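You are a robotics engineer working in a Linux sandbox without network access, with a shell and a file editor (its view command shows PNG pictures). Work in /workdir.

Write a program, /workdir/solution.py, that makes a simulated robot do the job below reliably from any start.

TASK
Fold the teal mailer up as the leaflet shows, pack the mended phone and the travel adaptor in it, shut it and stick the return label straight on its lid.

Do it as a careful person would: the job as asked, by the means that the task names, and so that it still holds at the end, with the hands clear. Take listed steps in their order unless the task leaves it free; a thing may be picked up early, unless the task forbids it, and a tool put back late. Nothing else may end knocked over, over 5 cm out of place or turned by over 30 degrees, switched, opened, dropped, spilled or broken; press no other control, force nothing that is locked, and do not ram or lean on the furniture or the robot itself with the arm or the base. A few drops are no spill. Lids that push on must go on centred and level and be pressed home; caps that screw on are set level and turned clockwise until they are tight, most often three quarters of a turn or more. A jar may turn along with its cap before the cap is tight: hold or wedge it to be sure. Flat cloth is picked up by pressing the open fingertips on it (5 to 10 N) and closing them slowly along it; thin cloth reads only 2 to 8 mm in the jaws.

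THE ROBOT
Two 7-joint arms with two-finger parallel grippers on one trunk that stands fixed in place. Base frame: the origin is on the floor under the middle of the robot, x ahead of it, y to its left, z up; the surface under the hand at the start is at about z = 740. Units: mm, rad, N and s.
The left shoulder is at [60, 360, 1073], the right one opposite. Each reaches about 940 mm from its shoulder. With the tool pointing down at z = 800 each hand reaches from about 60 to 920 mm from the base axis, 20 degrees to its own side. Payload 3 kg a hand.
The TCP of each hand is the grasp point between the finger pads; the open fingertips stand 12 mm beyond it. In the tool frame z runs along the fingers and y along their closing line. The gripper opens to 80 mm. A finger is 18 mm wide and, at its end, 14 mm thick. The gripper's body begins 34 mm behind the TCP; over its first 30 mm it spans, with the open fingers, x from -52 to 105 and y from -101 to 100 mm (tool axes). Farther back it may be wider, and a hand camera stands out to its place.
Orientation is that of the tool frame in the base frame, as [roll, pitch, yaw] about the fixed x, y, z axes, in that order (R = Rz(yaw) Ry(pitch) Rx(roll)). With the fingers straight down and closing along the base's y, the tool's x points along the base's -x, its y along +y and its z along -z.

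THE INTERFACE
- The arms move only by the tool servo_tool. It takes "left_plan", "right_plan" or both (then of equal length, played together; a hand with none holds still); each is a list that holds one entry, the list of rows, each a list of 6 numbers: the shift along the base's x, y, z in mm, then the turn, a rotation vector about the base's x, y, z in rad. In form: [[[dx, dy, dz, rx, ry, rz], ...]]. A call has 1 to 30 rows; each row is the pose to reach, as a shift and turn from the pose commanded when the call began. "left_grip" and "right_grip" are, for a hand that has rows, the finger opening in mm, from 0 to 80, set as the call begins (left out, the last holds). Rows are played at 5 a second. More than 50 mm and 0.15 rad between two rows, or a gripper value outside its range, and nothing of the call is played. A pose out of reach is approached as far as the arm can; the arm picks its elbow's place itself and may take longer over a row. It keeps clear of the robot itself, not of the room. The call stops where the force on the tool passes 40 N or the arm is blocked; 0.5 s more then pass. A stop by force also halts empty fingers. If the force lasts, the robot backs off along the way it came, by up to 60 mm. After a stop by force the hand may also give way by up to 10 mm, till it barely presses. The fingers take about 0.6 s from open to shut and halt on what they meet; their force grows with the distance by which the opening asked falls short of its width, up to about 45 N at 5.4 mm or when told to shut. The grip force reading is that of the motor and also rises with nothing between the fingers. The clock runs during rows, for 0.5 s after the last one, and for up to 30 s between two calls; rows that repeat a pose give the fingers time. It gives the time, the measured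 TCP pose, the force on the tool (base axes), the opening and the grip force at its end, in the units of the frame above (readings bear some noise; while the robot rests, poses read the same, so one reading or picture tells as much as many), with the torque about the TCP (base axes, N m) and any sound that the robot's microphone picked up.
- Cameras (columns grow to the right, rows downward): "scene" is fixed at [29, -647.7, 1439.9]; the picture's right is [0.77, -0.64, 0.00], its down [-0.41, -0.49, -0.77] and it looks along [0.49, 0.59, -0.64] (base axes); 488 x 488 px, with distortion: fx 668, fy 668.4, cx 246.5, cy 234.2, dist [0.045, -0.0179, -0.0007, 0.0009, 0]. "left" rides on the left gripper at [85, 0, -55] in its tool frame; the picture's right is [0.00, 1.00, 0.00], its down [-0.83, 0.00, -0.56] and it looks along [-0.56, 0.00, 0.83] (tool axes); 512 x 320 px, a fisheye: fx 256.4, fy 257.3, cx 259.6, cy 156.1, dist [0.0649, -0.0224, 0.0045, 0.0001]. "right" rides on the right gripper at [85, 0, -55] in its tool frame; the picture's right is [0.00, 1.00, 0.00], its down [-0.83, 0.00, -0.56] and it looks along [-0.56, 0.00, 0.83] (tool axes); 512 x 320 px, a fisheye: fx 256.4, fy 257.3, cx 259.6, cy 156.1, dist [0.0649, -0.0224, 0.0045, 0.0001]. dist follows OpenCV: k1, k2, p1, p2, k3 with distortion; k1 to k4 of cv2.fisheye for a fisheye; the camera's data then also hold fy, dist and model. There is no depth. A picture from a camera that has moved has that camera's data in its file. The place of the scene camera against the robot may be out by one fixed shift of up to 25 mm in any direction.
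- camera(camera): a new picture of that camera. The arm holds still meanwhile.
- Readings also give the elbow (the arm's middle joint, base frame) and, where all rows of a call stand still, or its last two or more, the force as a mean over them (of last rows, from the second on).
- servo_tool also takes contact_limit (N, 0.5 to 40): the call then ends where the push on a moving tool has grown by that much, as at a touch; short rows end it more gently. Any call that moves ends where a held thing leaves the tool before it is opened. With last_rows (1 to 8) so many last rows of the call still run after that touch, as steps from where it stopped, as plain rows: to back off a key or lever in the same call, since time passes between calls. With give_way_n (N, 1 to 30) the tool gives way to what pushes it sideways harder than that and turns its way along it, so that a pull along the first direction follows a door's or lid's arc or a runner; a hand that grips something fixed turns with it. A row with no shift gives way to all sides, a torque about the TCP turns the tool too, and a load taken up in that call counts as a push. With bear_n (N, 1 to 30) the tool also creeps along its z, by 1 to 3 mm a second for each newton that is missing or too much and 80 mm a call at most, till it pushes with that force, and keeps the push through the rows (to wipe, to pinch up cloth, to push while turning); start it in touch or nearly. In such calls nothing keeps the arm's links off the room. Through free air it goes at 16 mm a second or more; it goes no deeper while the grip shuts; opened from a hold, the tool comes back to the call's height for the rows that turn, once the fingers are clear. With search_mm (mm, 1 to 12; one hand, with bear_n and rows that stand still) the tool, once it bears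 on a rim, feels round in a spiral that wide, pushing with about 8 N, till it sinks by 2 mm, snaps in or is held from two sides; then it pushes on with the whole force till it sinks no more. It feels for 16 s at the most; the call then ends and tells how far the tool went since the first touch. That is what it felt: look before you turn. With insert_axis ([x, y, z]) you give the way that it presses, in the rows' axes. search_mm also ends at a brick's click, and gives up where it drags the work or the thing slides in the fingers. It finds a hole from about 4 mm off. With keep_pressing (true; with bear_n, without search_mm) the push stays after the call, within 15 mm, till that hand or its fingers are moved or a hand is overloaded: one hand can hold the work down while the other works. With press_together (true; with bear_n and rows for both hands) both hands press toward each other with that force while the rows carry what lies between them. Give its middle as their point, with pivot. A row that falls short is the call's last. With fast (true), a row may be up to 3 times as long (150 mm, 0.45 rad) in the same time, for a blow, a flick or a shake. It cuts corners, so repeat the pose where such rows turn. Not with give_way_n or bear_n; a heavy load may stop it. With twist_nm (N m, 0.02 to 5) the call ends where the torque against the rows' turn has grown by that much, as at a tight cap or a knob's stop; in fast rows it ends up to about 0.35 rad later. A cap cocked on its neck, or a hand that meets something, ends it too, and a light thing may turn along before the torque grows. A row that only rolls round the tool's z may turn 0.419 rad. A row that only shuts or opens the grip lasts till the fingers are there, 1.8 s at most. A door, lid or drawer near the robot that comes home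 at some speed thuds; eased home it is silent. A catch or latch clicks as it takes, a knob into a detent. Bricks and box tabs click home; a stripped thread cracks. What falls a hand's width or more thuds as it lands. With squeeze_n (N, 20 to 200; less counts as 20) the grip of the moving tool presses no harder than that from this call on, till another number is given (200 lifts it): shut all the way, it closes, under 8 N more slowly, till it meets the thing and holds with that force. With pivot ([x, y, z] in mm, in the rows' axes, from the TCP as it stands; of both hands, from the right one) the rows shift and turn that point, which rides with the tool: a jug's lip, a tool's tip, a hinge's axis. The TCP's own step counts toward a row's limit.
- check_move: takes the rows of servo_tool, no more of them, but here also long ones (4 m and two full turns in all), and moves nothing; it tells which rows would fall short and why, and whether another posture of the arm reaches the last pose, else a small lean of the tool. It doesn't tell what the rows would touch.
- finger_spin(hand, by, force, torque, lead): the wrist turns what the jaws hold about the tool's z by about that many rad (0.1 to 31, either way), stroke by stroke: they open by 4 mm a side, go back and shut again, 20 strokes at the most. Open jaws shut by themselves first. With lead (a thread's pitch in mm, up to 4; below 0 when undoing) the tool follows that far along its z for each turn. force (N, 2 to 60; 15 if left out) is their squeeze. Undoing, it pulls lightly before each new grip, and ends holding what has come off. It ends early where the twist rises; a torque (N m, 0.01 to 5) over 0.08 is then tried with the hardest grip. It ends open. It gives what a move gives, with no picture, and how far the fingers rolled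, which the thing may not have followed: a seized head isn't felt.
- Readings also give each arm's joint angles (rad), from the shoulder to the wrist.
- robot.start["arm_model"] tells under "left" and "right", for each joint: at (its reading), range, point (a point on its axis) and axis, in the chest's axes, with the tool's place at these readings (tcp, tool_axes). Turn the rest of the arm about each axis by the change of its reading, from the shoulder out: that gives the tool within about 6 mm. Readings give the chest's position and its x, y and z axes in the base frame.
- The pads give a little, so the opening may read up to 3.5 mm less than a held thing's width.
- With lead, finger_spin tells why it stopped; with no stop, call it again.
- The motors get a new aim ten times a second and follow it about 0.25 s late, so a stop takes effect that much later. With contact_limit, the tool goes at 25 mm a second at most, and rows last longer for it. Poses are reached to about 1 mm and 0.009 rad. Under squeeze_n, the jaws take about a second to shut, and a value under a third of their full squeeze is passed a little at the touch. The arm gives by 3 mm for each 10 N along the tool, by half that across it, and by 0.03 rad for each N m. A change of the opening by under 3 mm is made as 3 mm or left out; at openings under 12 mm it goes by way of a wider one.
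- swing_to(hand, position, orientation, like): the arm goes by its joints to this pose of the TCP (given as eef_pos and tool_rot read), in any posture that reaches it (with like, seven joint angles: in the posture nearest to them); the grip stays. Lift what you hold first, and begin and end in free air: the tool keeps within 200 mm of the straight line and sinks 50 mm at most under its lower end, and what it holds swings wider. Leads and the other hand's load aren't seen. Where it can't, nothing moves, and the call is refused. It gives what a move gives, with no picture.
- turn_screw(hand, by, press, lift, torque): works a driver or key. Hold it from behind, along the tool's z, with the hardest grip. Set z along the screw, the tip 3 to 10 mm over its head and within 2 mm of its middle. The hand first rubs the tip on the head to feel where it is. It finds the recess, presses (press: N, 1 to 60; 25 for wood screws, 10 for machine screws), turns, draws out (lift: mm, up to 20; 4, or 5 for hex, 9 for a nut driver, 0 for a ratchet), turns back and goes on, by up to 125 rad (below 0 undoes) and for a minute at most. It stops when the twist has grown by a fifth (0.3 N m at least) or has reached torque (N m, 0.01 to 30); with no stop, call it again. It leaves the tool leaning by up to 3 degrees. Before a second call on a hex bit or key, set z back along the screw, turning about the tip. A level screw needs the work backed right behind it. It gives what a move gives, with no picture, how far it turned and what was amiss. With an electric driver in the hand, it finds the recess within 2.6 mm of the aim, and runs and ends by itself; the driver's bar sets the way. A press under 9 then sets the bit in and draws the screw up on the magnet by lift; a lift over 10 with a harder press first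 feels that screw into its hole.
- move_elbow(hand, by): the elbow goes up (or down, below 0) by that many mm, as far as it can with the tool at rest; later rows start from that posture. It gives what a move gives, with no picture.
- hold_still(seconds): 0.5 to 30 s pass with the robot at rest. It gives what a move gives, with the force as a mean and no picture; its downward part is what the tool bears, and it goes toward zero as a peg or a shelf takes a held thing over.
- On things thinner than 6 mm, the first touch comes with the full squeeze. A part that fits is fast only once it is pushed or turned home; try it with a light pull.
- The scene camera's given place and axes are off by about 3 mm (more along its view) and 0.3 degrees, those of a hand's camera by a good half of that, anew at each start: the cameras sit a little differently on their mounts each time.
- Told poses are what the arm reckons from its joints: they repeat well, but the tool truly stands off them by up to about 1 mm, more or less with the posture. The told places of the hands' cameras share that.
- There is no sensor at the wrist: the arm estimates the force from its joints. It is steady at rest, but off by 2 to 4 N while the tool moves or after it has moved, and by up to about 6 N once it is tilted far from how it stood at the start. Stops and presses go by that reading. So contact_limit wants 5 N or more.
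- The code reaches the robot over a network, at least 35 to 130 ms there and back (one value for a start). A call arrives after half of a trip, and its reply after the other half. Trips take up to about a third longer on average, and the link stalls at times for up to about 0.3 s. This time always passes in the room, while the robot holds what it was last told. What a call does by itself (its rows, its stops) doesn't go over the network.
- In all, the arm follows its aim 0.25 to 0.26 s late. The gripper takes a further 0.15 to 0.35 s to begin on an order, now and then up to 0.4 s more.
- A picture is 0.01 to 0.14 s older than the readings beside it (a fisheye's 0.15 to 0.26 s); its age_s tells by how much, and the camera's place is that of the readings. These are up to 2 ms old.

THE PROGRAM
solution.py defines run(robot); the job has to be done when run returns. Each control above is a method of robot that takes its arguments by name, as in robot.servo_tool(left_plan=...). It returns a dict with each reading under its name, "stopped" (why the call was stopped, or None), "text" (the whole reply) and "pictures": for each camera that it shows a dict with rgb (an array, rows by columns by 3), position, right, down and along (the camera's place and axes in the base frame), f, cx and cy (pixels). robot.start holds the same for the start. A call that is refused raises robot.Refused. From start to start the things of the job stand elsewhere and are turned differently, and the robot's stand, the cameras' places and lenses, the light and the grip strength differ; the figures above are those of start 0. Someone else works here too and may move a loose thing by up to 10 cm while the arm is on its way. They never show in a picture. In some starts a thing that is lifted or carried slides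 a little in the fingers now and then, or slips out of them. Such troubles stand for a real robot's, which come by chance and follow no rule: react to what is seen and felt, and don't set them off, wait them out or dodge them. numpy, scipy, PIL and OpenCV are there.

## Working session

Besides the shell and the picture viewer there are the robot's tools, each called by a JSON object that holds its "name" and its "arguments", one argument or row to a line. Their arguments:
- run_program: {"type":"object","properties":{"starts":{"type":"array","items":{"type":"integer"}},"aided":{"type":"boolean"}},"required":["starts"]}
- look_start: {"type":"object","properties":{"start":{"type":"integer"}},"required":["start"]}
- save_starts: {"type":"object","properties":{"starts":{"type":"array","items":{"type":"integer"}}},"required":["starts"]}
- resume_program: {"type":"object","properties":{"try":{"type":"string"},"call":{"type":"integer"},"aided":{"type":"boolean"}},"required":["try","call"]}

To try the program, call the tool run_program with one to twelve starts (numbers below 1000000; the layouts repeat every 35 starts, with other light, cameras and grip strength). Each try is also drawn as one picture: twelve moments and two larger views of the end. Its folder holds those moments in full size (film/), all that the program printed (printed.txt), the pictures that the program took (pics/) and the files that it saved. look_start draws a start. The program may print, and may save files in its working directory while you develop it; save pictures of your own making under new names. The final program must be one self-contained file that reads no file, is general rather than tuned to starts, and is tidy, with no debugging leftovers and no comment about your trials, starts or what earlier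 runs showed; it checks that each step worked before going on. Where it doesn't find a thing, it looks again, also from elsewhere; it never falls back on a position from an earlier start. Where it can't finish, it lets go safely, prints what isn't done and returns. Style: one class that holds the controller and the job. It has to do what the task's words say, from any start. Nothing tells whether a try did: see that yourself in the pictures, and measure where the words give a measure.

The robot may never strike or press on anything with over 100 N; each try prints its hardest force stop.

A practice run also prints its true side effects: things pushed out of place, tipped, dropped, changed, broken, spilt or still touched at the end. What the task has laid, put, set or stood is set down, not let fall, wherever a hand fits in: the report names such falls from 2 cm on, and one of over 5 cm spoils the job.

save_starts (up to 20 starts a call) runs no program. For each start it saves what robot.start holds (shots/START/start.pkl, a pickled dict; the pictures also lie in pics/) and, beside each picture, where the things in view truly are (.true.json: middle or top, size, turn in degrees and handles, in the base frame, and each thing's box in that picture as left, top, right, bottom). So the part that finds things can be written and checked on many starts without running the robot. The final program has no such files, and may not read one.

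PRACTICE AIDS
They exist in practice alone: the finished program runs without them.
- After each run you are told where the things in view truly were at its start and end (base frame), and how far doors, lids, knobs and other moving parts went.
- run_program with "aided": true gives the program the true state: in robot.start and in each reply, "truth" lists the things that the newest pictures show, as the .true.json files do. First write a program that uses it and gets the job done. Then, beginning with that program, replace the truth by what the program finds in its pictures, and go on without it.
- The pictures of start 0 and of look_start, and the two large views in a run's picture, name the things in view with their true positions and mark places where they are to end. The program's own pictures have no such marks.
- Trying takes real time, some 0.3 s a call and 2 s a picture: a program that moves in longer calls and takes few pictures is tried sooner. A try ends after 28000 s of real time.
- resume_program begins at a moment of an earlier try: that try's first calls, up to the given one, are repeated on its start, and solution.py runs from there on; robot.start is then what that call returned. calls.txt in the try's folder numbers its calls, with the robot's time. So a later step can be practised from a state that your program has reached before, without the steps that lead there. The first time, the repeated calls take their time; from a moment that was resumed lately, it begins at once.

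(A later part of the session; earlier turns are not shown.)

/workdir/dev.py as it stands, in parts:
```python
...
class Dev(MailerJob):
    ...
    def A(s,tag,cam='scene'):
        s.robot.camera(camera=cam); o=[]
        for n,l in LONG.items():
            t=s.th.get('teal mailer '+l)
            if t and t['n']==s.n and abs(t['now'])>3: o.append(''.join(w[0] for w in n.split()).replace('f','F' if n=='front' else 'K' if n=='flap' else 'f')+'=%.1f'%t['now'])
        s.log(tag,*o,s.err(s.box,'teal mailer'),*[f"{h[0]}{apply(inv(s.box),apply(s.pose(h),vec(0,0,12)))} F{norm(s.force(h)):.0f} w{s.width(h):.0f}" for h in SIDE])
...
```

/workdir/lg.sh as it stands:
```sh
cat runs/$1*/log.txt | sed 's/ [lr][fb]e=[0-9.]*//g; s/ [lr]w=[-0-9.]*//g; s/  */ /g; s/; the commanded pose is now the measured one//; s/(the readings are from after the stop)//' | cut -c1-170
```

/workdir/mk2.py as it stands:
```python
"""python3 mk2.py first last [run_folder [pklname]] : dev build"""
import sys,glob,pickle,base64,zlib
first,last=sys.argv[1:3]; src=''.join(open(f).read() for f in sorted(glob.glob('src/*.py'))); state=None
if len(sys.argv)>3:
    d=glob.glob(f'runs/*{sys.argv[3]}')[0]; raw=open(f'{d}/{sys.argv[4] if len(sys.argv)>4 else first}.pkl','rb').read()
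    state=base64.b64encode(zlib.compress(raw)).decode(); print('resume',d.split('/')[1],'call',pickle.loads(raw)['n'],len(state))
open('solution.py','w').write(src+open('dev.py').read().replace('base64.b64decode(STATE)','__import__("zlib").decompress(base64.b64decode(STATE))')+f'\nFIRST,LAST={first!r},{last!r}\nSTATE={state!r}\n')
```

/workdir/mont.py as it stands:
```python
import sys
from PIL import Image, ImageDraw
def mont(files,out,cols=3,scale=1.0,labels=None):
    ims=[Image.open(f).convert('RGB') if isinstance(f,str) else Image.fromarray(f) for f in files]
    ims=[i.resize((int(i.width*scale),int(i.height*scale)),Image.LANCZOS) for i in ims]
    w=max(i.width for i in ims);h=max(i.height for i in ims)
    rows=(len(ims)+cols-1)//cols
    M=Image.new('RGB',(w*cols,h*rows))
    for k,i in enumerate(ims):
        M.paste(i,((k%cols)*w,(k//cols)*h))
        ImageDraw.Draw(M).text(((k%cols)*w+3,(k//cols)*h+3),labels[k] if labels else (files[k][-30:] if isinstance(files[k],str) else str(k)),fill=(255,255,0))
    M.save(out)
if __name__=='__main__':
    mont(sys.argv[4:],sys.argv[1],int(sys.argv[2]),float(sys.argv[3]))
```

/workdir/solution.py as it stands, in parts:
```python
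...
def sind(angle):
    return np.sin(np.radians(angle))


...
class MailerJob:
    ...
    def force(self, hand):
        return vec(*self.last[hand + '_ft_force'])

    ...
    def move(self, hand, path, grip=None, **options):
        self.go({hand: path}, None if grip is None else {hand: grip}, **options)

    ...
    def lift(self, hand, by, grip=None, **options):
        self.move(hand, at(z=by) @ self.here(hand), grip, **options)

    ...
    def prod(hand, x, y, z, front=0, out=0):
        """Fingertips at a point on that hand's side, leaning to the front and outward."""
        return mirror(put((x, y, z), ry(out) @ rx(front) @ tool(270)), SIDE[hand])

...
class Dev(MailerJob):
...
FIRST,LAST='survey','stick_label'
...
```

```bash
cd /workdir && ls runs/111_start2/pics | tail -8; for r in 105 106 107 108 109; do echo -- $r; sh lg.sh $r | cut -c1-130; done; grep -l CLICK runs/*/log.txt runs/*/printed.txt 2>/dev/null | head; grep -il "heard: click" runs/*/log.txt runs/*/printed.txt | tr '\n' ' '
```

```text
303_left.json
303_left.png
305_left.json
305_left.png
307_left.json
307_left.png
309_left.json
309_left.png
-- 105
[227] == experiment 434 0
[229] 17 wNone g0 F=90 ro=90 rt=57 ri=118 (0.8 -1.0 -0.1) l[-75.1 -28.3 50.5] F19 w48 r[84. -9.6 22.6] F18 w14
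[231] 14 wNone g0 F=90 ro=90 rt=70 ri=104 (0.8 -1.0 -0.1) l[-75.1 -28.1 50.5] F20 w48 r[83.4 -9.2 21.4] F22 w14
[233] 11 wNone g0 F=90 ro=90 rt=71 ri=104 (0.8 -1.0 -0.1) l[-75.1 -28.2 50.5] F19 w48 r[83.4 -9.2 21.4] F30 w14
[235] 9 wNone g0 F=90 ro=90 rt=71 ri=103 (0.8 -1.0 -0.1) l[-75.1 -28.2 50.5] F21 w48 r[83.3 -9.1 21.4] F35 w14
[237] 9 wNone g0 F=90 ro=90 rt=71 ri=103 (0.8 -1.0 -0.1) l[-75.2 -28.3 50.5] F21 w48 r[83.2 -9. 21.3] F35 w14
[239] 17 wNone g2 F=90 ro=90 rt=71 ri=103 (0.8 -1.0 -0.1) l[-75.2 -28.3 50.4] F19 w48 r[83.5 -9.1 21.4] F15 w15
[241] 17 w10 g10 F=90 ro=90 rt=70 ri=105 (0.8 -1.0 -0.1) l[-75.3 -28.3 50.4] F19 w48 r[83.6 -9. 21.5] F15 w13
[243] 14 wNone g11 F=90 ro=90 rt=70 ri=105 (0.8 -1.0 -0.1) l[-75.3 -28.3 50.4] F19 w48 r[83.6 -8.9 21.5] F22 w13
[245] 11 wNone g10 F=90 ro=90 rt=70 ri=105 (0.8 -1.0 -0.1) l[-75.3 -28.3 50.5] F22 w48 r[83.6 -8.9 21.4] F29 w13
[247] 9 wNone g11 F=90 ro=90 rt=70 ri=105 (0.8 -1.0 -0.1) l[-75.3 -28.3 50.4] F21 w48 r[83.6 -8.9 21.4] F33 w13
[249] 9 wNone g10 F=90 ro=90 rt=70 ri=105 (0.8 -1.0 -0.1) l[-75.4 -28.4 50.4] F19 w48 r[83.6 -8.8 21.4] F33 w13
[251] 9 w13 g0 F=90 ro=90 rt=67 ri=110 (0.8 -1.0 -0.1) l[-75.5 -28.3 50.3] F20 w48 r[85. -8.9 22. ] F2 w14
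[253] 8 wNone g0 F=90 ro=90 rt=70 ri=107 (0.8 -1.0 -0.1) l[-75.5 -28.4 50.4] F21 w48 r[84.3 -8.7 21.6] F37 w13
[255] 22 w30 g0 F=90 ro=90 rt=70 ri=107 (0.8 -1.0 -0.1) l[-75.4 -28.6 50.1] F20 w48 r[85.1 -9.1 21.9] F6 w30
-- 106
[227] == experiment 434 0
[229] 17 wNone g0 F=90 ro=90 rt=54 ri=120 (0.8 -1.0 -0.1) l[-75.1 -28.7 50.6] F19 w48 r[84.1 -9.5 22.9] F17 w14
[231] 14 wNone g0 F=90 ro=90 rt=71 ri=104 (0.8 -1.0 -0.1) l[-75.1 -28.6 50.6] F20 w48 r[83.5 -9.4 21.4] F21 w14
[233] 14 w0 g23 F=90 ro=90 rt=71 ri=105 (0.8 -1.0 -0.1) l[-75.1 -28.6 50.6] F19 w48 r[83.7 -9.3 21.4] F23 w13
[235] 12 wNone g23 F=90 ro=90 rt=70 ri=105 (0.8 -1.0 -0.1) l[-75.1 -28.6 50.6] F19 w48 r[83.8 -9.3 21.4] F25 w12
[237] 10 wNone g22 F=90 ro=90 rt=70 ri=106 (0.8 -1.0 -0.1) l[-75.1 -28.6 50.6] F19 w48 r[83.9 -9.3 21.4] F31 w12
[239] 12 w14 g0 F=90 ro=90 rt=71 ri=105 (0.8 -1.0 -0.1) l[-75.2 -28.7 50.5] F19 w48 r[83.5 -9.2 21.4] F27 w14
[241] 10 wNone g0 F=90 ro=90 rt=71 ri=105 (0.8 -1.0 -0.1) l[-75.2 -28.8 50.5] F19 w48 r[83.3 -9.3 21.4] F31 w14
[243] 9 wNone g0 F=90 ro=90 rt=71 ri=105 (0.8 -1.0 -0.1) l[-75.2 -28.8 50.6] F21 w48 r[83.2 -9.2 21.3] F34 w14
[245] 22 w30 g0 F=90 ro=90 rt=70 ri=105 (0.8 -1.0 -0.1) l[-75.2 -28.8 50.6] F20 w48 r[84.7 -9.9 21.8] F5 w30
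-- 107
[227] == experiment 434 0
[229] 20 w7 g12 F=90 ro=90 rt=56 ri=122 (0.8 -1.0 -0.1) l[-75.1 -28.7 50.6] F19 w48 r[84.7 -9.7 22.9] F15 w10
[231] 17 wNone g12 F=90 ro=90 rt=58 ri=121 (0.8 -1.0 -0.1) l[-75.1 -28.6 50.6] F20 w48 r[84.9 -9.7 22.7] F18 w9
[233] 14 wNone g11 F=90 ro=90 rt=59 ri=120 (0.8 -1.0 -0.1) l[-75.1 -28.6 50.6] F19 w48 r[84.9 -9.5 22.6] F26 w9
[235] 12 wNone g11 F=90 ro=90 rt=60 ri=119 (0.8 -1.0 -0.1) l[-75.1 -28.6 50.6] F19 w48 r[85.1 -9.4 22.4] F30 w9
[237] 10 wNone g11 F=90 ro=90 rt=62 ri=118 (0.8 -1.0 -0.1) l[-75.2 -28.6 50.6] F22 w48 r[85. -9.3 22.3] F35 w9
[239] 8.5 wNone g11 F=90 ro=90 rt=67 ri=113 (0.8 -1.0 -0.1) l[-75.2 -28.7 50.5] F19 w48 r[85.2 -9.1 21.9] F37 w9
[241] 10 w14 g0 F=90 ro=90 rt=70 ri=109 (0.8 -1.0 -0.1) l[-75.3 -28.8 50.5] F19 w48 r[84.3 -9. 21.4] F32 w14
[243] 8.5 wNone g0 F=90 ro=90 rt=70 ri=108 (0.8 -1.0 -0.1) l[-75.3 -28.8 50.5] F19 w48 r[84.3 -9. 21.4] F33 w14
[245] 22 w30 g0 F=90 ro=90 rt=69 ri=107 (0.8 -1.0 -0.1) l[-75.3 -28.7 50.5] F20 w48 r[85. -9.4 21.9] F5 w30
-- 108
[227] == experiment 434 0
[229] 19 wNone g0 F=90 ro=90 rt=53 ri=122 (0.8 -1.0 -0.1) l[-75.1 -28.7 50.6] F19 w48 r[84.1 -9.6 23. ] F16 w14
[231] 19 wNone g0 F=90 ro=90 rt=57 ri=120 (0.8 -1.0 -0.1) l[-75.1 -28.7 50.6] F20 w48 r[86.1 -9.5 22.8] F14 w14
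[233] 19 wNone g1 F=90 ro=90 rt=60 ri=120 (0.8 -1.0 -0.1) l[-75.1 -28.7 50.6] F20 w48 r[88.1 -9.3 22.8] F14 w15
[235] 17 wNone g1 F=90 ro=90 rt=66 ri=114 (0.8 -1.0 -0.1) l[-75.1 -28.6 50.6] F20 w48 r[87.8 -9.3 22.4] F18 w14
[237] 15 wNone g1 F=90 ro=90 rt=67 ri=113 (0.8 -1.0 -0.1) l[-75.1 -28.6 50.6] F20 w48 r[87.6 -9.1 22.2] F22 w14
[239] 13 wNone g1 F=90 ro=90 rt=69 ri=111 (0.8 -1.0 -0.1) l[-75.1 -28.6 50.6] F19 w48 r[87.5 -9.1 22.1] F25 w14
[241] 11 wNone g0 F=90 ro=90 rt=70 ri=110 (0.8 -1.0 -0.1) l[-75.1 -28.7 50.6] F19 w48 r[87.4 -9.1 22. ] F30 w14
[243] 9 wNone g1 F=90 ro=90 rt=71 ri=108 (0.8 -1.0 -0.1) l[-75.2 -28.7 50.4] F19 w48 r[87.3 -9. 21.9] F33 w14
[245] 9 wNone g0 F=90 ro=90 rt=72 ri=107 (0.8 -1.0 -0.1) l[-75.2 -28.8 50.5] F22 w48 r[82.9 -9.3 21.4] F33 w14
[247] 22 w30 g0 F=90 ro=90 rt=70 ri=109 (0.8 -1.0 -0.1) l[-75.3 -28.7 50.5] F20 w48 r[84.4 -9.8 21.7] F5 w30
-- 109
[227] == experiment 434 0
[229] 17 wNone g0 F=90.2 ro=90.3 rt=55.8 ri=118.6 (0.8 -1.0 -0.1) l[-75.1 -28.7 50.6] F19 w48 r[83.9 -9.4 22.7] F17 w14
[231] 14 wNone g0 F=90.2 ro=90.1 rt=68.5 ri=105.7 (0.8 -1.0 -0.1) l[-75.1 -28.7 50.6] F20 w48 r[83. -9.4 21.6] F24 w14
[233] 19 wNone g0 F=90.2 ro=89.9 rt=68.9 ri=105.8 (0.8 -1.0 -0.1) l[-75.1 -28.6 50.6] F20 w48 r[83.5 -9.5 21.6] F12 w14
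[235] unclamped F=81.0 b=91.4 ro=89.8 rt=69.1 ri=105.8 (0.8 -2.0 -0.1) l[-76.1 -32.1 51. ] F12 w58 r[84. -9. 21.6] F12 w14
[237] 19 wNone g0 F=81.0 b=91.4 ro=89.8 rt=69.4 ri=108.4 (0.8 -2.0 -0.1) l[-76.2 -32.1 51. ] F12 w58 r[86.1 -9.3 21.9] F12 w14
[239] 19 wNone g1 F=81.0 ro=89.9 rt=69.3 ri=109.3 (0.8 -2.0 -0.1) l[-76.2 -32.1 50.9] F12 w58 r[87.3 -9.2 21.9] F12 w15
[241] 16 wNone g1 F=81.1 ro=89.9 rt=69.3 ri=109.4 (0.8 -2.0 -0.1) l[-76.2 -32.1 50.9] F12 w58 r[87.2 -9.1 21.8] F18 w15
[243] 13 wNone g1 F=81.1 b=91.4 ro=89.9 rt=69.4 ri=109.3 (0.8 -2.0 -0.1) l[-76.2 -32.2 50.9] F11 w58 r[87. -9.1 21.8] F26 w14
[245] 13 wNone g0 F=81.1 b=91.4 ro=89.9 rt=69.6 ri=109.0 (0.8 -2.0 -0.1) l[-76.2 -32.2 50.8] F11 w58 r[85.9 -8.9 21.7] F26 w14
[247] 10 wNone g0 F=81.1 b=91.4 ro=89.9 rt=69.9 ri=108.7 (0.8 -2.0 -0.1) l[-76.2 -32.3 50.8] F10 w58 r[85.6 -8.8 21.6] F34 w14
[249] 10 wNone g0 F=81.1 b=91.4 ro=89.9 rt=69.6 ri=109.0 (0.8 -2.0 -0.1) l[-76.2 -32.3 50.9] F11 w58 r[86.5 -8.6 21.7] F31 w14
[251] 8.5 wNone g0 F=81.1 b=91.4 ro=89.9 rt=69.6 ri=109.0 (0.8 -2.0 -0.1) l[-76.2 -32.3 50.9] F11 w58 r[86.4 -8.6 21.7] F36 w14
[253] 8.5 wNone g0 F=81.1 b=91.4 ro=89.9 rt=70.1 ri=108.5 (0.8 -2.0 -0.1) l[-76.2 -32.4 50.8] F10 w58 r[84.3 -8.6 21.6] F36 w14
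[255] 22 w30 g0 F=80.8 b=91.4 ro=89.6 rt=69.2 ri=105.4 (0.8 -2.0 -0.1) l[-76.3 -32.2 50.7] F12 w58 r[84. -9.2 21.9] F5 w30
runs/063_start33/printed.txt runs/064_start33/printed.txt 
```

```bash
cd /workdir && python3 - <<'E'
import json,glob
f=sorted(glob.glob('shots/2/**/*.true.json',recursive=True))
print(f)
d=json.load(open(f[0]))
for t in d if isinstance(d,list) else d['things']:
    if 'mailer' in t['name'] and ('right' in t['name'] or t['name']=='teal mailer'): print(t)
E
```

```text
['shots/2/pics/000_left.true.json', 'shots/2/pics/000_right.true.json', 'shots/2/pics/000_scene.true.json']
{'name': 'teal mailer', 'centre': [641.0, 75.0, 741.0], 'size': [176.0, 103.0, 3.0], 'yaw': 173.0, 'tilt': 0, 'foot_top_z': [740.0, 743.0], 'box': [63, 88, 139, 188]}
{'name': 'teal mailer right lid wing', 'centre': [522.0, -76.0, 741.0], 'handles': [[498.0, -83.0, 741.0]], 'moves': 'turns', 'axis': [0.12, 0.99, 0.0], 'pivot': [545.0, -78.0, 741.0], 'now': 0.0, 'shut_open': [90.0, 0.0], 'box': [2, 63, 44, 108]}
{'name': 'teal mailer right back ear', 'centre': [525.0, 7.0, 741.0], 'handles': [[508.0, 12.0, 741.0]], 'moves': 'turns', 'axis': [0.12, 0.99, 0.0], 'pivot': [547.0, 2.0, 741.0], 'now': 0.0, 'shut_open': [90.0, 0.0], 'box': [36, 64, 69, 101]}
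{'name': 'teal mailer right front ear', 'centre': [544.0, 169.0, 741.0], 'handles': [[527.0, 167.0, 741.0]], 'moves': 'turns', 'axis': [0.12, 0.99, 0.0], 'pivot': [567.0, 168.0, 741.0], 'now': -0.0, 'shut_open': [90.0, 0.0], 'box': [116, 65, 160, 104]}
{'name': 'teal mailer right outer wall', 'centre': [522.0, 89.0, 741.0], 'moves': 'turns', 'axis': [0.12, 0.99, 0.0], 'pivot': [554.0, 85.0, 741.0], 'now': -0.0, 'shut_open': [90.0, 0.0], 'box': [52, 45, 126, 105]}
```

```bash
cd /workdir && grep -i -B12 -A6 "heard: click" runs/063_start33/printed.txt | cut -c1-200 | head -60; ls runs/102_start2/pics | tr '\n' ' '; grep -il "click" runs/*/printed.txt runs/*/log.txt | tr '\n' ' '
```

```text
   # 188 ['stopped in row 6 (right hand): the held thing left the tool; the commanded pose is now the measured one']
[190] 10 lF20w47 rF4w9 F=90 lbe=79 lfe=83 lW=-3 rbe=90 rfe=90 rI=110 rW=-5 rO=90 rT=70 | base [1. 0. 1.] yaw -91.0 t0
       [ 90.   69.7 110.3] 9.1 31.2 [ 85.7 -10.   28.8] 
== seat 190 312
[192] 22 lF19w47 rF18w9 F=90 lbe=79 lfe=83 lW=-3 rbe=90 rfe=90 rI=111 rW=-5 rO=90 rT=69 | base [1. 0. 1.] yaw -91.0 t0
       [ 90.3  69.4 110.6] 9.1 30.6 [ 85.4 -10.   28.8] 
[194] 19 lF22w47 rF26w9 F=90 lbe=79 lfe=83 lW=-3 rbe=90 rfe=90 rI=111 rW=-5 rO=90 rT=69 | base [1. 0. 1.] yaw -91.0 t0
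       [ 90.4  69.4 110.6] 9.1 30.9 [85.4 -9.9 28.8] 
[196] 16 lF22w47 rF31w9 F=90 lbe=79 lfe=83 lW=-3 rbe=90 rfe=90 rI=110 rW=-5 rO=90 rT=70 | base [1. 0. 1.] yaw -91.0 t0
       [ 90.4  69.9 110.2] 9.1 30.8 [85.3 -9.9 28.7] 
[198] 13 lF21w47 rF37w9 F=90 lbe=79 lfe=83 lW=-3 rbe=90 rfe=90 rI=101 rW=-5 rO=90 rT=79 | base [1. 0. 1.] yaw -91.0 t0
       [ 90.4  79.2 101.1] 9.3 31.5 [85.3 -9.5 27.5] 
   # 199 ['heard: click', 'stopped in row 2 (right hand): the force on the tool passed its limit at 41 N (the readings are from after the stop); the commanded pose is now the measured one']
HALT stopped in row 2 (right hand): the force on the tool passed its limit at 41 N (the readings are from after the stop); the commanded pose is now the measured one olution.py", line 275, in seat
[199]  l p [-87.1 -28.5  54.7] e [-0.4  1.2 -0.3] F [-1.7 -0.   6.3] w 46.9 r p [85.1 -8.7 39.2] e [0. 0. 0.] F [1.9 0.6 3.8] w 9.3
[200]  F=90 lbe=79 lfe=83 lW=-3 rbe=90 rfe=90 rI=100 rW=-5 rO=90 rT=80 | base [-0.  1.  1.] yaw -91.0 t0
000_left.json 000_left.png 000_right.json 000_right.png 000_scene.json 000_scene.png 002_left.json 002_left.png 003_right.json 003_right.png 006_left.json 006_left.png 007_right.json 007_right.png 009_left.json 009_left.png 010_right.json 010_right.png 013_left.json 013_left.png 014_right.json 014_right.png 016_left.json 016_left.png 017_right.json 017_right.png 020_left.json 020_left.png 021_right.json 021_right.png 023_left.json 023_left.png 024_right.json 024_right.png 029_left.json 029_left.png 031_left.json 031_left.png 041_left.json 041_left.png 047_left.json 047_left.png 050_left.json 050_left.png 059_left.json 059_left.png 066_left.json 066_left.png 067_right.json 067_right.png 071_left.json 071_left.png 072_right.json 072_right.png 083_left.json 083_left.png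 084_right.json 084_right.png 087_left.json 087_left.png 089_right.json 089_right.png 100_left.json 100_left.png 101_right.json 101_right.png 130_right.json 130_right.png 156_left.json 156_left.png 199_right.json 199_right.png 239_right.json 239_right.png 251_left.json 251_left.png 266_right.json 266_right.png 274_scene.json 274_scene.png 275_left.json 275_left.png 276_right.json 276_right.png runs/063_start33/printed.txt runs/064_start33/printed.txt 
```

```bash
cd /workdir && cd runs/111_start2/pics && ls | tr '\n' ' ' && cd /workdir && python3 mont.py v/m.png 2 1.5 runs/111_start2/pics/309_left.png runs/111_start2/pics/303_left.png
```

```text
287_left.json 287_left.png 289_scene.json 289_scene.png 291_scene.json 291_scene.png 293_scene.json 293_scene.png 295_scene.json 295_scene.png 297_left.json 297_left.png 299_left.json 299_left.png 301_left.json 301_left.png 303_left.json 303_left.png 305_left.json 305_left.png 307_left.json 307_left.png 309_left.json 309_left.png 
```

View /workdir/v/m.png

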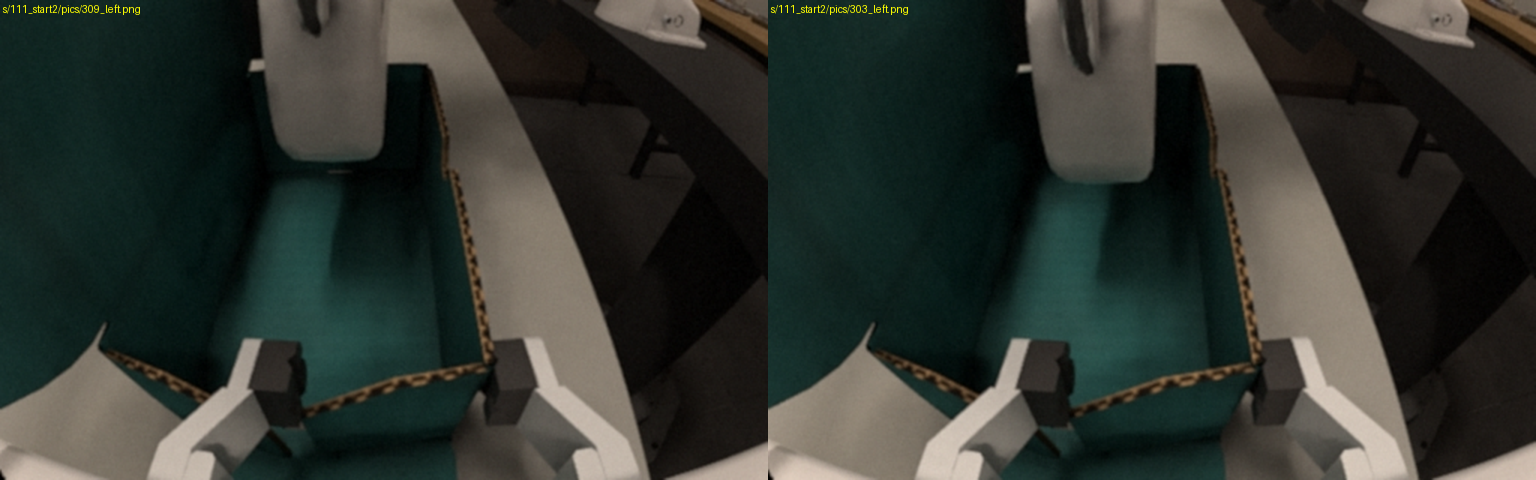

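```bash
cd /workdir && cut -c1-190 runs/064_start33/printed.txt | sed 's/ [lr][fb]e=[0-9.]*//g; s/ [lr]W=[-0-9.]*//g' | head -40; python3 mont.py v/m2.png 2 1.5 runs/102_start2/pics/087_left.png runs/102_start2/pics/089_right.png runs/102_start2/pics/199_right.png runs/102_start2/pics/266_right.png
```

```text
== seat 190 312
[193] touch lF20w47 rF5w14 F=90 rI=109 rO=90 rT=70 | base [1. 0. 1.] yaw -91.0 t0
       [ 89.9  69.7 108.7] 14.2 0.1 [84.6 -9.5 21.8] 
   # 194 ['heard: click']
[195] w10 lF20w47 rF5w13 F=90 rI=98 rO=90 rT=81 | base [1. 0. 1.] yaw -91.0 t0
       [89.6 81.  98.2] 13.3 0.1 [84.7 -9.8 21. ] 
[197] 17 lF20w47 rF10w11 F=90 rI=98 rO=90 rT=81 | base [1. 0. 1.] yaw -91.0 t0
       [89.7 81.  98.2] 10.8 1.6 [85.  -9.7 20.9] 
[199] 14 lF19w47 rF16w11 B=91 F=90 rI=93 rO=90 rT=86 | base [1. 0. 1.] yaw -91.0 t0
       [89.9 86.5 92.8] 11.2 3.3 [84.9 -9.6 20.1] 
[201] 11 lF19w47 rF22w12 B=91 F=90 rI=90 rO=90 rT=90 | base [1. 0. 1.] yaw -91.0 t0
       [90.2 89.7 89.6] 11.6 4.5 [84.5 -9.6 19.8] 
[203] open lF20w47 rF0w30 F=90 rI=90 rO=90 rT=90 | base [1. 0. 2.] yaw -91.0 t0
       [89.6 89.7 89.6] 29.6 0.1 [85.  -9.9 21.9] 
[205] up lF19w47 rF2w30 F=90 rI=90 rO=90 rT=90 | base [1. 0. 2.] yaw -91.0 t0
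       [89.6 89.7 89.6] 29.6 0.0 [ 85.1 -10.1  91.8] 
== unvee 205 326
[208] sense rI=90 rO=90 rT=90 | base [1. 2. 1.] yaw -91.0 t0
    left margin 0.40 out 330 free 60 [0.15, -0.08, -0.17, 2.41, -0.02, 0.8, -0.01]
== hold2 211 334
    right margin 0.40 out 330 free 60 [-0.41, 0.84, 1.33, 2.02, -0.9, 0.93, -0.21]
[216] round lF2w58 rF2w40 B=91 F=90 rI=90 rO=90 rT=90 | base [0. 0. 1.] yaw -91.0 t0
[218] held lF2w58 rF1w3 B=91 F=89 rI=90 rO=90 rT=90 | base [0. 0. 2.] yaw -91.0 t1
== scoopL 219 346
    left margin 0.23 out 330 free 60 [-1.81, 0.47, 1.78, 2.8, -2.28, 0.45, -1.12]
[225] level lF2w0 rF6w3 B=87 F=87 lI=8 lO=23 lT=10 rO=90 rT=90 | base [1. 4. 4.] yaw -92.0 t2
[227] raised lF4w0 rF2w3 F=89 lI=5 lO=84 lT=15 rO=90 rT=90 | base [0. 1. 2.] yaw -90.0 t1
[229] sense B=88 F=89 lT=9 rO=90 rT=90 | base [0. 0. 2.] yaw -90.0 t1
[230] free lF1w0 rF1w3 B=88 F=89 lT=9 rO=90 rT=90 | base [0. 0. 2.] yaw -90.0 t1
== rollL 230 367
    left margin 0.40 out 321 free 55 [-1.73, 0.56, 1.64, 2.56, 0.1, 0.6, -0.14]
[235] upright lF3w0 rF1w3 F=89 lI=5 lO=83 lT=15 rI=90 rO=90 rT=90 | base [0. 0. 2.] yaw -90.0 t1
[237] over lF3w0 rF3w3 F=90 lI=12 lO=89 lT=63 rI=90 rO=90 rT=90 | base [0. 0. 2.] yaw -90.0 t0
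[239] 66 lF5w0 rF3w3 F=90 lI=7 lO=86 lT=88 rI=90 rO=90 rT=90 | base [0. 0. 2.] yaw -90.0 t0
== latchL 239 382
[241] open lF1w60 rF2w3 F=90 lI=8 lO=83 lT=92 rI=90 rO=90 rT=90 | base [ 0. -1.  2.] yaw -90.0 t1
[243] down lF3w60 rF1w3 F=90 lI=38 lO=88 lT=97 rI=90 rO=90 rT=90 | base [ 0. -1.  2.] yaw -90.0 t1
[245] 36 lF1w36 rF2w3 F=90 lI=51 lO=89 lT=98 rI=90 rO=90 rT=90 | base [-1. -1.  2.] yaw -90.0 t1
       [88.8 98.1 51.4] 36.3 0.8 [-77.6 -10.6  27.9] 
[247] 20 lF5w22 rF5w3 F=90 lI=68 lO=89 lT=94 rI=90 rO=90 rT=90 | base [-2. -1.  2.] yaw -90.0 t1
```

```bash
cd /workdir && cat > exp.py <<'E'

def experiment(s):
    h='right'; s.clicked=False
    N=lambda x,z: s.prod(h,84.5+45*sind(x),-10,z,0,-x)
    def M(z,w=None,hold=2,x=0):
        s.move(h,N(x,z),w,step=1.5,hold=hold); s.A(f"{z} w{w} g{s.last['right_grasp_force']:.0f} "+'CLICK'*s.clicked,'left')
    s.lift('left',7); s.A(f"lift Fz={s.force('left')[2]:.0f}")
    M(17); M(22); M(22,x=6.5); M(19,x=6.5); M(16,x=6.5); M(13,x=6.5); M(10,x=6.5); M(10,16,x=3); M(22,30,x=0)
Dev.experiment=experiment; Dev.STEPS=['experiment']; FIRST=LAST='experiment'
E
python3 mk2.py roll_right roll_right 102_start2 && cat exp.py >> solution.py
```

```text
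resume 102_start2 call 227 292856
```

{"name": "resume_program", "arguments": {
  "try": "104_start2",
  "call": 244,
  "aided": true
}}

```text
start 2: the program ran to its end; ended at 451 s after 20 calls; force stops 0; side effects: ret box front is still touched; ret box left front ear is still touched; ret box left back ear is still touched; ret box right roll is still touched; picture: runs/112_start2/film.png
truly, at the start (base frame, mm): teal mailer middle [641.0, 75.0, 741.0], turned 173.0 degrees; mended phone middle [602.0, 456.0, 748.0], turned 102.0 degrees; teal mailer inside top [641.0, 71.0, 743.0], turned 173.0 degrees; travel adaptor middle [751.0, 308.0, 751.0], turned -15.0 degrees; return label middle [608.0, -263.0, 815.0], turned -122.0 degrees; teal mailer tuck flap middle [612.0, -166.0, 741.0], turned to -0.0 degrees (shut 90.0, open 0.0); label feeder middle [651.0, -290.0, 777.0], turned -122.0 degrees; teal mailer lid middle [622.0, -89.0, 741.0], turned to -0.0 degrees (shut 90.0, open 0.0); teal mailer right lid wing middle [522.0, -76.0, 741.0], turned to 0.0 degrees (shut 90.0, open 0.0); teal mailer left lid wing middle [721.0, -100.0, 741.0], turned to 0.0 degrees (shut 90.0, open 0.0); teal mailer back wall middle [631.0, -8.0, 741.0], turned to -0.0 degrees (shut 90.0, open 0.0); teal mailer right back ear middle [525.0, 7.0, 741.0], turned to 0.0 degrees (shut 90.0, open 0.0); teal mailer left back ear middle [738.0, -19.0, 741.0], turned to 0.0 degrees (shut 90.0, open 0.0); teal mailer right front ear middle [544.0, 169.0, 741.0], turned to -0.0 degrees (shut 90.0, open 0.0); teal mailer right outer wall middle [522.0, 89.0, 741.0], turned to -0.0 degrees (shut 90.0, open 0.0); teal mailer front wall middle [651.0,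 157.0, 741.0], turned to 0.0 degrees (shut 90.0, open 0.0)
truly, at the end (base frame, mm): teal mailer middle [531.0, 193.0, 741.0], turned -89.0 degrees; mended phone middle [701.0, 486.0, 748.0], turned 0.0 degrees; teal mailer inside top [535.0, 193.0, 743.0], turned -89.0 degrees; travel adaptor middle [808.0, 526.0, 751.0], turned 0.0 degrees; return label middle [608.0, -263.0, 815.0], turned -122.0 degrees; teal mailer right inner wall middle [532.0, 112.0, 776.0], turned to 109.0 degrees (shut 90.0, open 0.0); teal mailer right outer wall middle [532.0, 105.0, 773.0], turned to 89.8 degrees (shut 90.0, open 0.0); teal mailer right front ear middle [502.0, 108.0, 772.0], turned to 89.5 degrees (shut 90.0, open 0.0); teal mailer left front ear middle [500.0, 281.0, 772.0], turned to 82.0 degrees (shut 90.0, open 0.0); teal mailer right wall top middle [532.0, 108.0, 806.0], turned to 70.0 degrees (shut 90.0, open 0.0); teal mailer right back ear middle [560.0, 108.0, 771.0], turned to 89.5 degrees (shut 90.0, open 0.0); teal mailer left back ear middle [559.0, 283.0, 771.0], turned to 78.4 degrees (shut 90.0, open 0.0); teal mailer left outer wall middle [530.0, 313.0, 742.0], turned to 0.8 degrees (shut 90.0, open 0.0); teal mailer left wall top middle [529.0, 348.0, 742.0], turned to 0.0 degrees (shut 90.0, open 0.0); teal mailer front wall middle [479.0, 192.0, 773.0], turned to 88.7 degrees (shut 90.0, open 0.0); teal mailer left lid wing middle [582.0, 293.0, 854.0], turned to -4.3 degrees (shut 90.0, open 0.0)
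truly, parts that move: teal mailer tuck flap turns from 90 (shut) to 0 (open) degrees: -0 at the start, -0 to -0 on the way, -0 at the end; teal mailer lid turns from 90 (shut) to 0 (open) degrees: -0 at the start, -0 to -0 on the way, -0 at the end; teal mailer right lid wing turns from 90 (shut) to 0 (open) degrees: 0 at the start, -4.3 to 0 on the way, -4.3 at the end; teal mailer left lid wing turns from 90 (shut) to 0 (open) degrees: 0 at the start, -4.3 to 0 on the way, -4.3 at the end; teal mailer back wall turns from 90 (shut) to 0 (open) degrees: -0 at the start, -0 to -0 on the way, -0 at the end; teal mailer right back ear turns from 90 (shut) to 0 (open) degrees: 0 at the start, 0 to 89.8 on the way, 89.5 at the end; teal mailer left back ear turns from 90 (shut) to 0 (open) degrees: 0 at the start, 0 to 80.1 on the way, 78.4 at the end; teal mailer right front ear turns from 90 (shut) to 0 (open) degrees: -0 at the start, -0 to 90.2 on the way, 89.5 at the end
DONE
```

```bash
cd /workdir && sh lg.sh 112
```

```text
[227] == experiment 434 0
[229] lift Fz=1 F=89.3 ro=90.4 rt=50.8 ri=123.1 (0.8 -1.0 -0.1) l[-75.4 -29.5 51.6] F3 w48 r[83.8 -9.2 23.2] F8 w14
[231] 17 wNone g0 F=88.9 ro=90.2 rt=60.8 ri=113.6 (0.8 -1.0 -0.1) l[-75.6 -29.9 51.9] F4 w48 r[83.4 -9.2 22.6] F18 w14
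[233] 22 wNone g0 F=88.9 ro=90.0 rt=62.5 ri=112.1 (0.8 -1.0 -0.1) l[-75.6 -29.9 51.9] F4 w48 r[83.7 -9.6 22.5] F9 w14
[235] 22 wNone g2 F=88.9 ro=90.3 rt=63.6 ri=116.2 (0.8 -1.0 -1.1) l[-75.4 -30. 51.9] F4 w48 r[88.6 -9.2 22.6] F9 w15
[237] 19 wNone g2 F=88.9 ro=90.2 rt=66.0 ri=113.8 (0.8 -1.0 -1.1) l[-75.4 -30. 51.9] F4 w48 r[88.3 -9.2 22.3] F14 w15
[239] 16 wNone g1 F=88.8 ro=90.2 rt=67.6 ri=112.3 (0.8 -1.0 -1.1) l[-75.5 -30. 52. ] F4 w48 r[88.1 -9. 22.1] F21 w15
[241] 13 wNone g1 F=88.8 ro=90.0 rt=69.2 ri=110.8 (0.8 -1.0 -1.1) l[-75.6 -30. 51.8] F4 w48 r[87.8 -8.7 22. ] F26 w14
[243] 10 wNone g0 F=88.7 ro=89.9 rt=70.4 ri=109.6 (0.8 -1.0 -1.1) l[-75.7 -30. 51.9] F4 w48 r[87.7 -8.7 21.8] F31 w14
[245] 10 w16 g0 F=88.7 ro=89.7 rt=71.8 ri=107.3 (0.8 -1.0 -1.1) l[-75.8 -30.1 51.9] F4 w48 r[85.3 -8.7 21.6] F31 w17
[247] 22 w30 g0 F=88.7 ro=89.8 rt=70.0 ri=109.0 (0.8 -1.0 -1.1) l[-76.1 -30. 52.1] F4 w48 r[84.5 -9.1 21.8] F6 w30
```

View /workdir/v/m2.png

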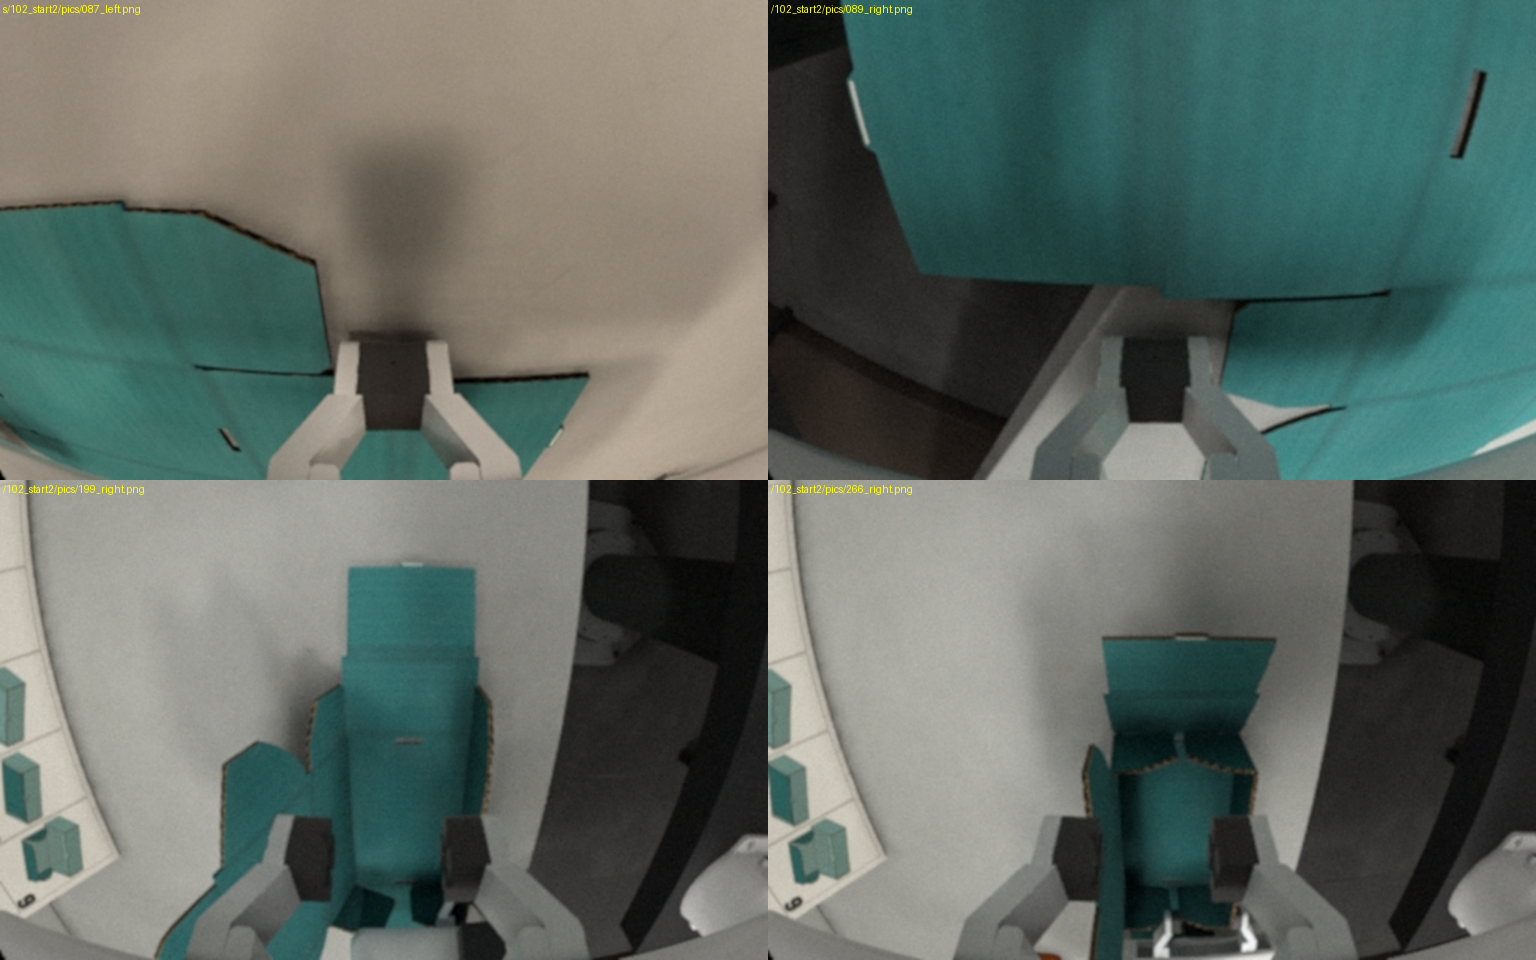

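```bash
cd /workdir && tail -8 runs/112_start2/calls.txt | cut -c1-120; cat > exp.py <<'E'

def experiment(s):
    h='right'; s.clicked=False
    def M(x,z,w=None,hold=2,a=0,y=-10,step=1.5):
        try: s.move(h,s.prod(h,x,y,z,0,-a),w,step=step,hold=hold)
        except Trouble as e: pass
        f=s.box[:3,:3].T@s.force(h)
        s.A(f"{x} {z} w{w} g{s.last['right_grasp_force']:.0f} f{f.round()} "+'CLICK'*s.clicked,'left')
    M(84.5,22,24); M(84.5,30); M(84.5,16); M(84.5,12); M(83.5,12); M(82.5,12); M(82.5,9); M(84,9); M(84,9,y=0); M(83,2,step=3); M(84.5,24)
Dev.experiment=experiment; Dev.STEPS=['experiment']; FIRST=LAST='experiment'
E
python3 mk2.py roll_right roll_right 102_start2 && cat exp.py >> solution.py
```

```text
257 444.1 s servo_tool
258 444.2 s camera
259 445.6 s servo_tool
260 445.6 s camera
261 447.5 s servo_tool
262 447.5 s camera
263 450.9 s servo_tool
264 451.0 s camera
resume 102_start2 call 227 292856
```

{"name": "resume_program", "arguments": {
  "try": "112_start2",
  "call": 262,
  "aided": true
}}

```text
start 2: the program ran to its end; ended at 470 s after 22 calls; force stops 1, the hardest at 42 N; side effects: ret box front is still touched; ret box left front ear is still touched; ret box left back ear is still touched; picture: runs/113_start2/film.png
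truly, at the start (base frame, mm): teal mailer middle [641.0, 75.0, 741.0], turned 173.0 degrees; mended phone middle [602.0, 456.0, 748.0], turned 102.0 degrees; teal mailer inside top [641.0, 71.0, 743.0], turned 173.0 degrees; travel adaptor middle [751.0, 308.0, 751.0], turned -15.0 degrees; return label middle [608.0, -263.0, 815.0], turned -122.0 degrees; teal mailer tuck flap middle [612.0, -166.0, 741.0], turned to -0.0 degrees (shut 90.0, open 0.0); label feeder middle [651.0, -290.0, 777.0], turned -122.0 degrees; teal mailer lid middle [622.0, -89.0, 741.0], turned to -0.0 degrees (shut 90.0, open 0.0); teal mailer right lid wing middle [522.0, -76.0, 741.0], turned to 0.0 degrees (shut 90.0, open 0.0); teal mailer left lid wing middle [721.0, -100.0, 741.0], turned to 0.0 degrees (shut 90.0, open 0.0); teal mailer back wall middle [631.0, -8.0, 741.0], turned to -0.0 degrees (shut 90.0, open 0.0); teal mailer right back ear middle [525.0, 7.0, 741.0], turned to 0.0 degrees (shut 90.0, open 0.0); teal mailer left back ear middle [738.0, -19.0, 741.0], turned to 0.0 degrees (shut 90.0, open 0.0); teal mailer right front ear middle [544.0, 169.0, 741.0], turned to -0.0 degrees (shut 90.0, open 0.0); teal mailer right outer wall middle [522.0, 89.0, 741.0], turned to -0.0 degrees (shut 90.0, open 0.0); teal mailer front wall middle [651.0, 157.0, 741.0], turned to 0.0 degrees (shut 90.0, open 0.0)
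truly, at the end (base frame, mm): teal mailer middle [532.0, 194.0, 741.0], turned -89.0 degrees; mended phone middle [701.0, 486.0, 748.0], turned 0.0 degrees; teal mailer inside top [536.0, 194.0, 743.0], turned -89.0 degrees; travel adaptor middle [808.0, 526.0, 751.0], turned 0.0 degrees; return label middle [608.0, -263.0, 815.0], turned -122.0 degrees; teal mailer right inner wall middle [533.0, 112.0, 774.0], turned to 86.9 degrees (shut 90.0, open 0.0); teal mailer right outer wall middle [533.0, 105.0, 773.0], turned to 89.6 degrees (shut 90.0, open 0.0); teal mailer right front ear middle [503.0, 108.0, 772.0], turned to 89.4 degrees (shut 90.0, open 0.0); teal mailer left front ear middle [501.0, 281.0, 772.0], turned to 82.3 degrees (shut 90.0, open 0.0); teal mailer right wall top middle [533.0, 108.0, 804.0], turned to 92.4 degrees (shut 90.0, open 0.0); teal mailer right back ear middle [561.0, 109.0, 771.0], turned to 89.5 degrees (shut 90.0, open 0.0); teal mailer left back ear middle [560.0, 283.0, 771.0], turned to 78.6 degrees (shut 90.0, open 0.0); teal mailer left outer wall middle [531.0, 314.0, 742.0], turned to 0.7 degrees (shut 90.0, open 0.0); teal mailer left wall top middle [530.0, 348.0, 742.0], turned to 0.0 degrees (shut 90.0, open 0.0); teal mailer front wall middle [480.0, 193.0, 773.0], turned to 88.5 degrees (shut 90.0, open 0.0); teal mailer left lid wing middle [583.0, 294.0, 854.0], turned to -4.3 degrees (shut 90.0, open 0.0)
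truly, parts that move: teal mailer tuck flap turns from 90 (shut) to 0 (open) degrees: -0 at the start, -0 to -0 on the way, -0 at the end; teal mailer lid turns from 90 (shut) to 0 (open) degrees: -0 at the start, -0 to -0 on the way, -0 at the end; teal mailer right lid wing turns from 90 (shut) to 0 (open) degrees: 0 at the start, -4.3 to 0 on the way, -4.3 at the end; teal mailer left lid wing turns from 90 (shut) to 0 (open) degrees: 0 at the start, -4.3 to 0 on the way, -4.3 at the end; teal mailer back wall turns from 90 (shut) to 0 (open) degrees: -0 at the start, -0 to -0 on the way, -0 at the end; teal mailer right back ear turns from 90 (shut) to 0 (open) degrees: 0 at the start, 0 to 89.5 on the way, 89.5 at the end; teal mailer left back ear turns from 90 (shut) to 0 (open) degrees: 0 at the start, 0 to 80.2 on the way, 78.6 at the end; teal mailer right front ear turns from 90 (shut) to 0 (open) degrees: -0 at the start, -0 to 90.2 on the way, 89.4 at the end
DONE
```

```bash
cd /workdir && sh lg.sh 113
```

```text
[227] == experiment 448 0
[229] 84.5 22 w24 g0 f[-1. -2. 25.] F=88.7 ro=89.7 rt=71.9 ri=107.1 (0.8 -1.0 -1.1) l[-75.8 -29.9 52.1] F4 w48 r[83.4 -8.8 21.5] F25 w24
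[231] 84.5 30 wNone g0 f[-4. -0. 9.] F=88.8 ro=89.7 rt=70.9 ri=108.1 (0.8 -1.0 -1.1) l[-75.8 -29.9 52.1] F4 w48 r[83.9 -9.4 21.8] F10 w24
[232] # ['stopped in row 12 (right hand): the force on the tool passed its limit at 42 N ']
[233] 84.5 16 wNone g0 f[0. 0. 2.] F=88.5 ro=89.8 rt=70.7 ri=108.3 (0.8 -2.0 -0.1) l[-76.1 -29.3 52.2] F3 w48 r[83.7 -7.7 21.6] F2 w24
[235] 84.5 12 wNone g0 f[ 5. -1. 21.] F=88.4 ro=89.8 rt=71.0 ri=108.0 (0.8 -2.0 -0.1) l[-76.1 -29.4 52.2] F2 w48 r[83.1 -7.8 21.5] F22 w24
[237] 83.5 12 wNone g0 f[ 8. -3. 22.] F=88.3 ro=89.8 rt=71.3 ri=107.8 (0.8 -2.0 -0.1) l[-76.2 -29.4 52.2] F2 w48 r[83.1 -7.7 21.3] F23 w24
[239] 82.5 12 wNone g0 f[10. -1. 22.] F=88.3 ro=89.8 rt=71.3 ri=107.7 (0.7 -2.0 -1.1) l[-76.4 -29.4 52.2] F2 w48 r[82.7 -7.7 21.3] F24 w24
[241] 82.5 9 wNone g0 f[10. -2. 28.] F=88.3 ro=89.8 rt=71.7 ri=107.3 (0.7 -2.0 -1.1) l[-76.4 -29.4 52.2] F2 w48 r[82.5 -7.7 21.3] F30 w24
[243] 84 9 wNone g0 f[ 8. -2. 28.] F=88.3 ro=89.8 rt=71.8 ri=107.2 (0.7 -2.0 -1.1) l[-76.4 -29.4 52.2] F2 w48 r[82.7 -7.6 21.3] F29 w24
[245] 84 9 wNone g0 f[ 6. -10. 29.] F=87.9 ro=89.7 rt=72.0 ri=107.0 (3.6 -5.1 -2.1) l[-76.9 -28.8 52.5] F4 w48 r[80.8 -1.7 21.5] F31 w24
[246] # ['heard: click']
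[247] 83 2 wNone g0 f[ 1. 11. 34.] CLICK F=88.0 ro=89.7 rt=92.8 ri=86.9 (2.6 -5.1 -2.1) l[-76.8 -28.7 52.5] F3 w48 r[80. -1.9 19.3] F36 w24
[249] 84.5 24 wNone g0 f[ 0. -0. -1.] CLICK F=88.5 ro=89.6 rt=92.4 ri=86.9 (1.7 -2.0 -1.1) l[-76.4 -29.6 52.4] F2 w48 r[84. -9.9 23.3] F1 w24
```

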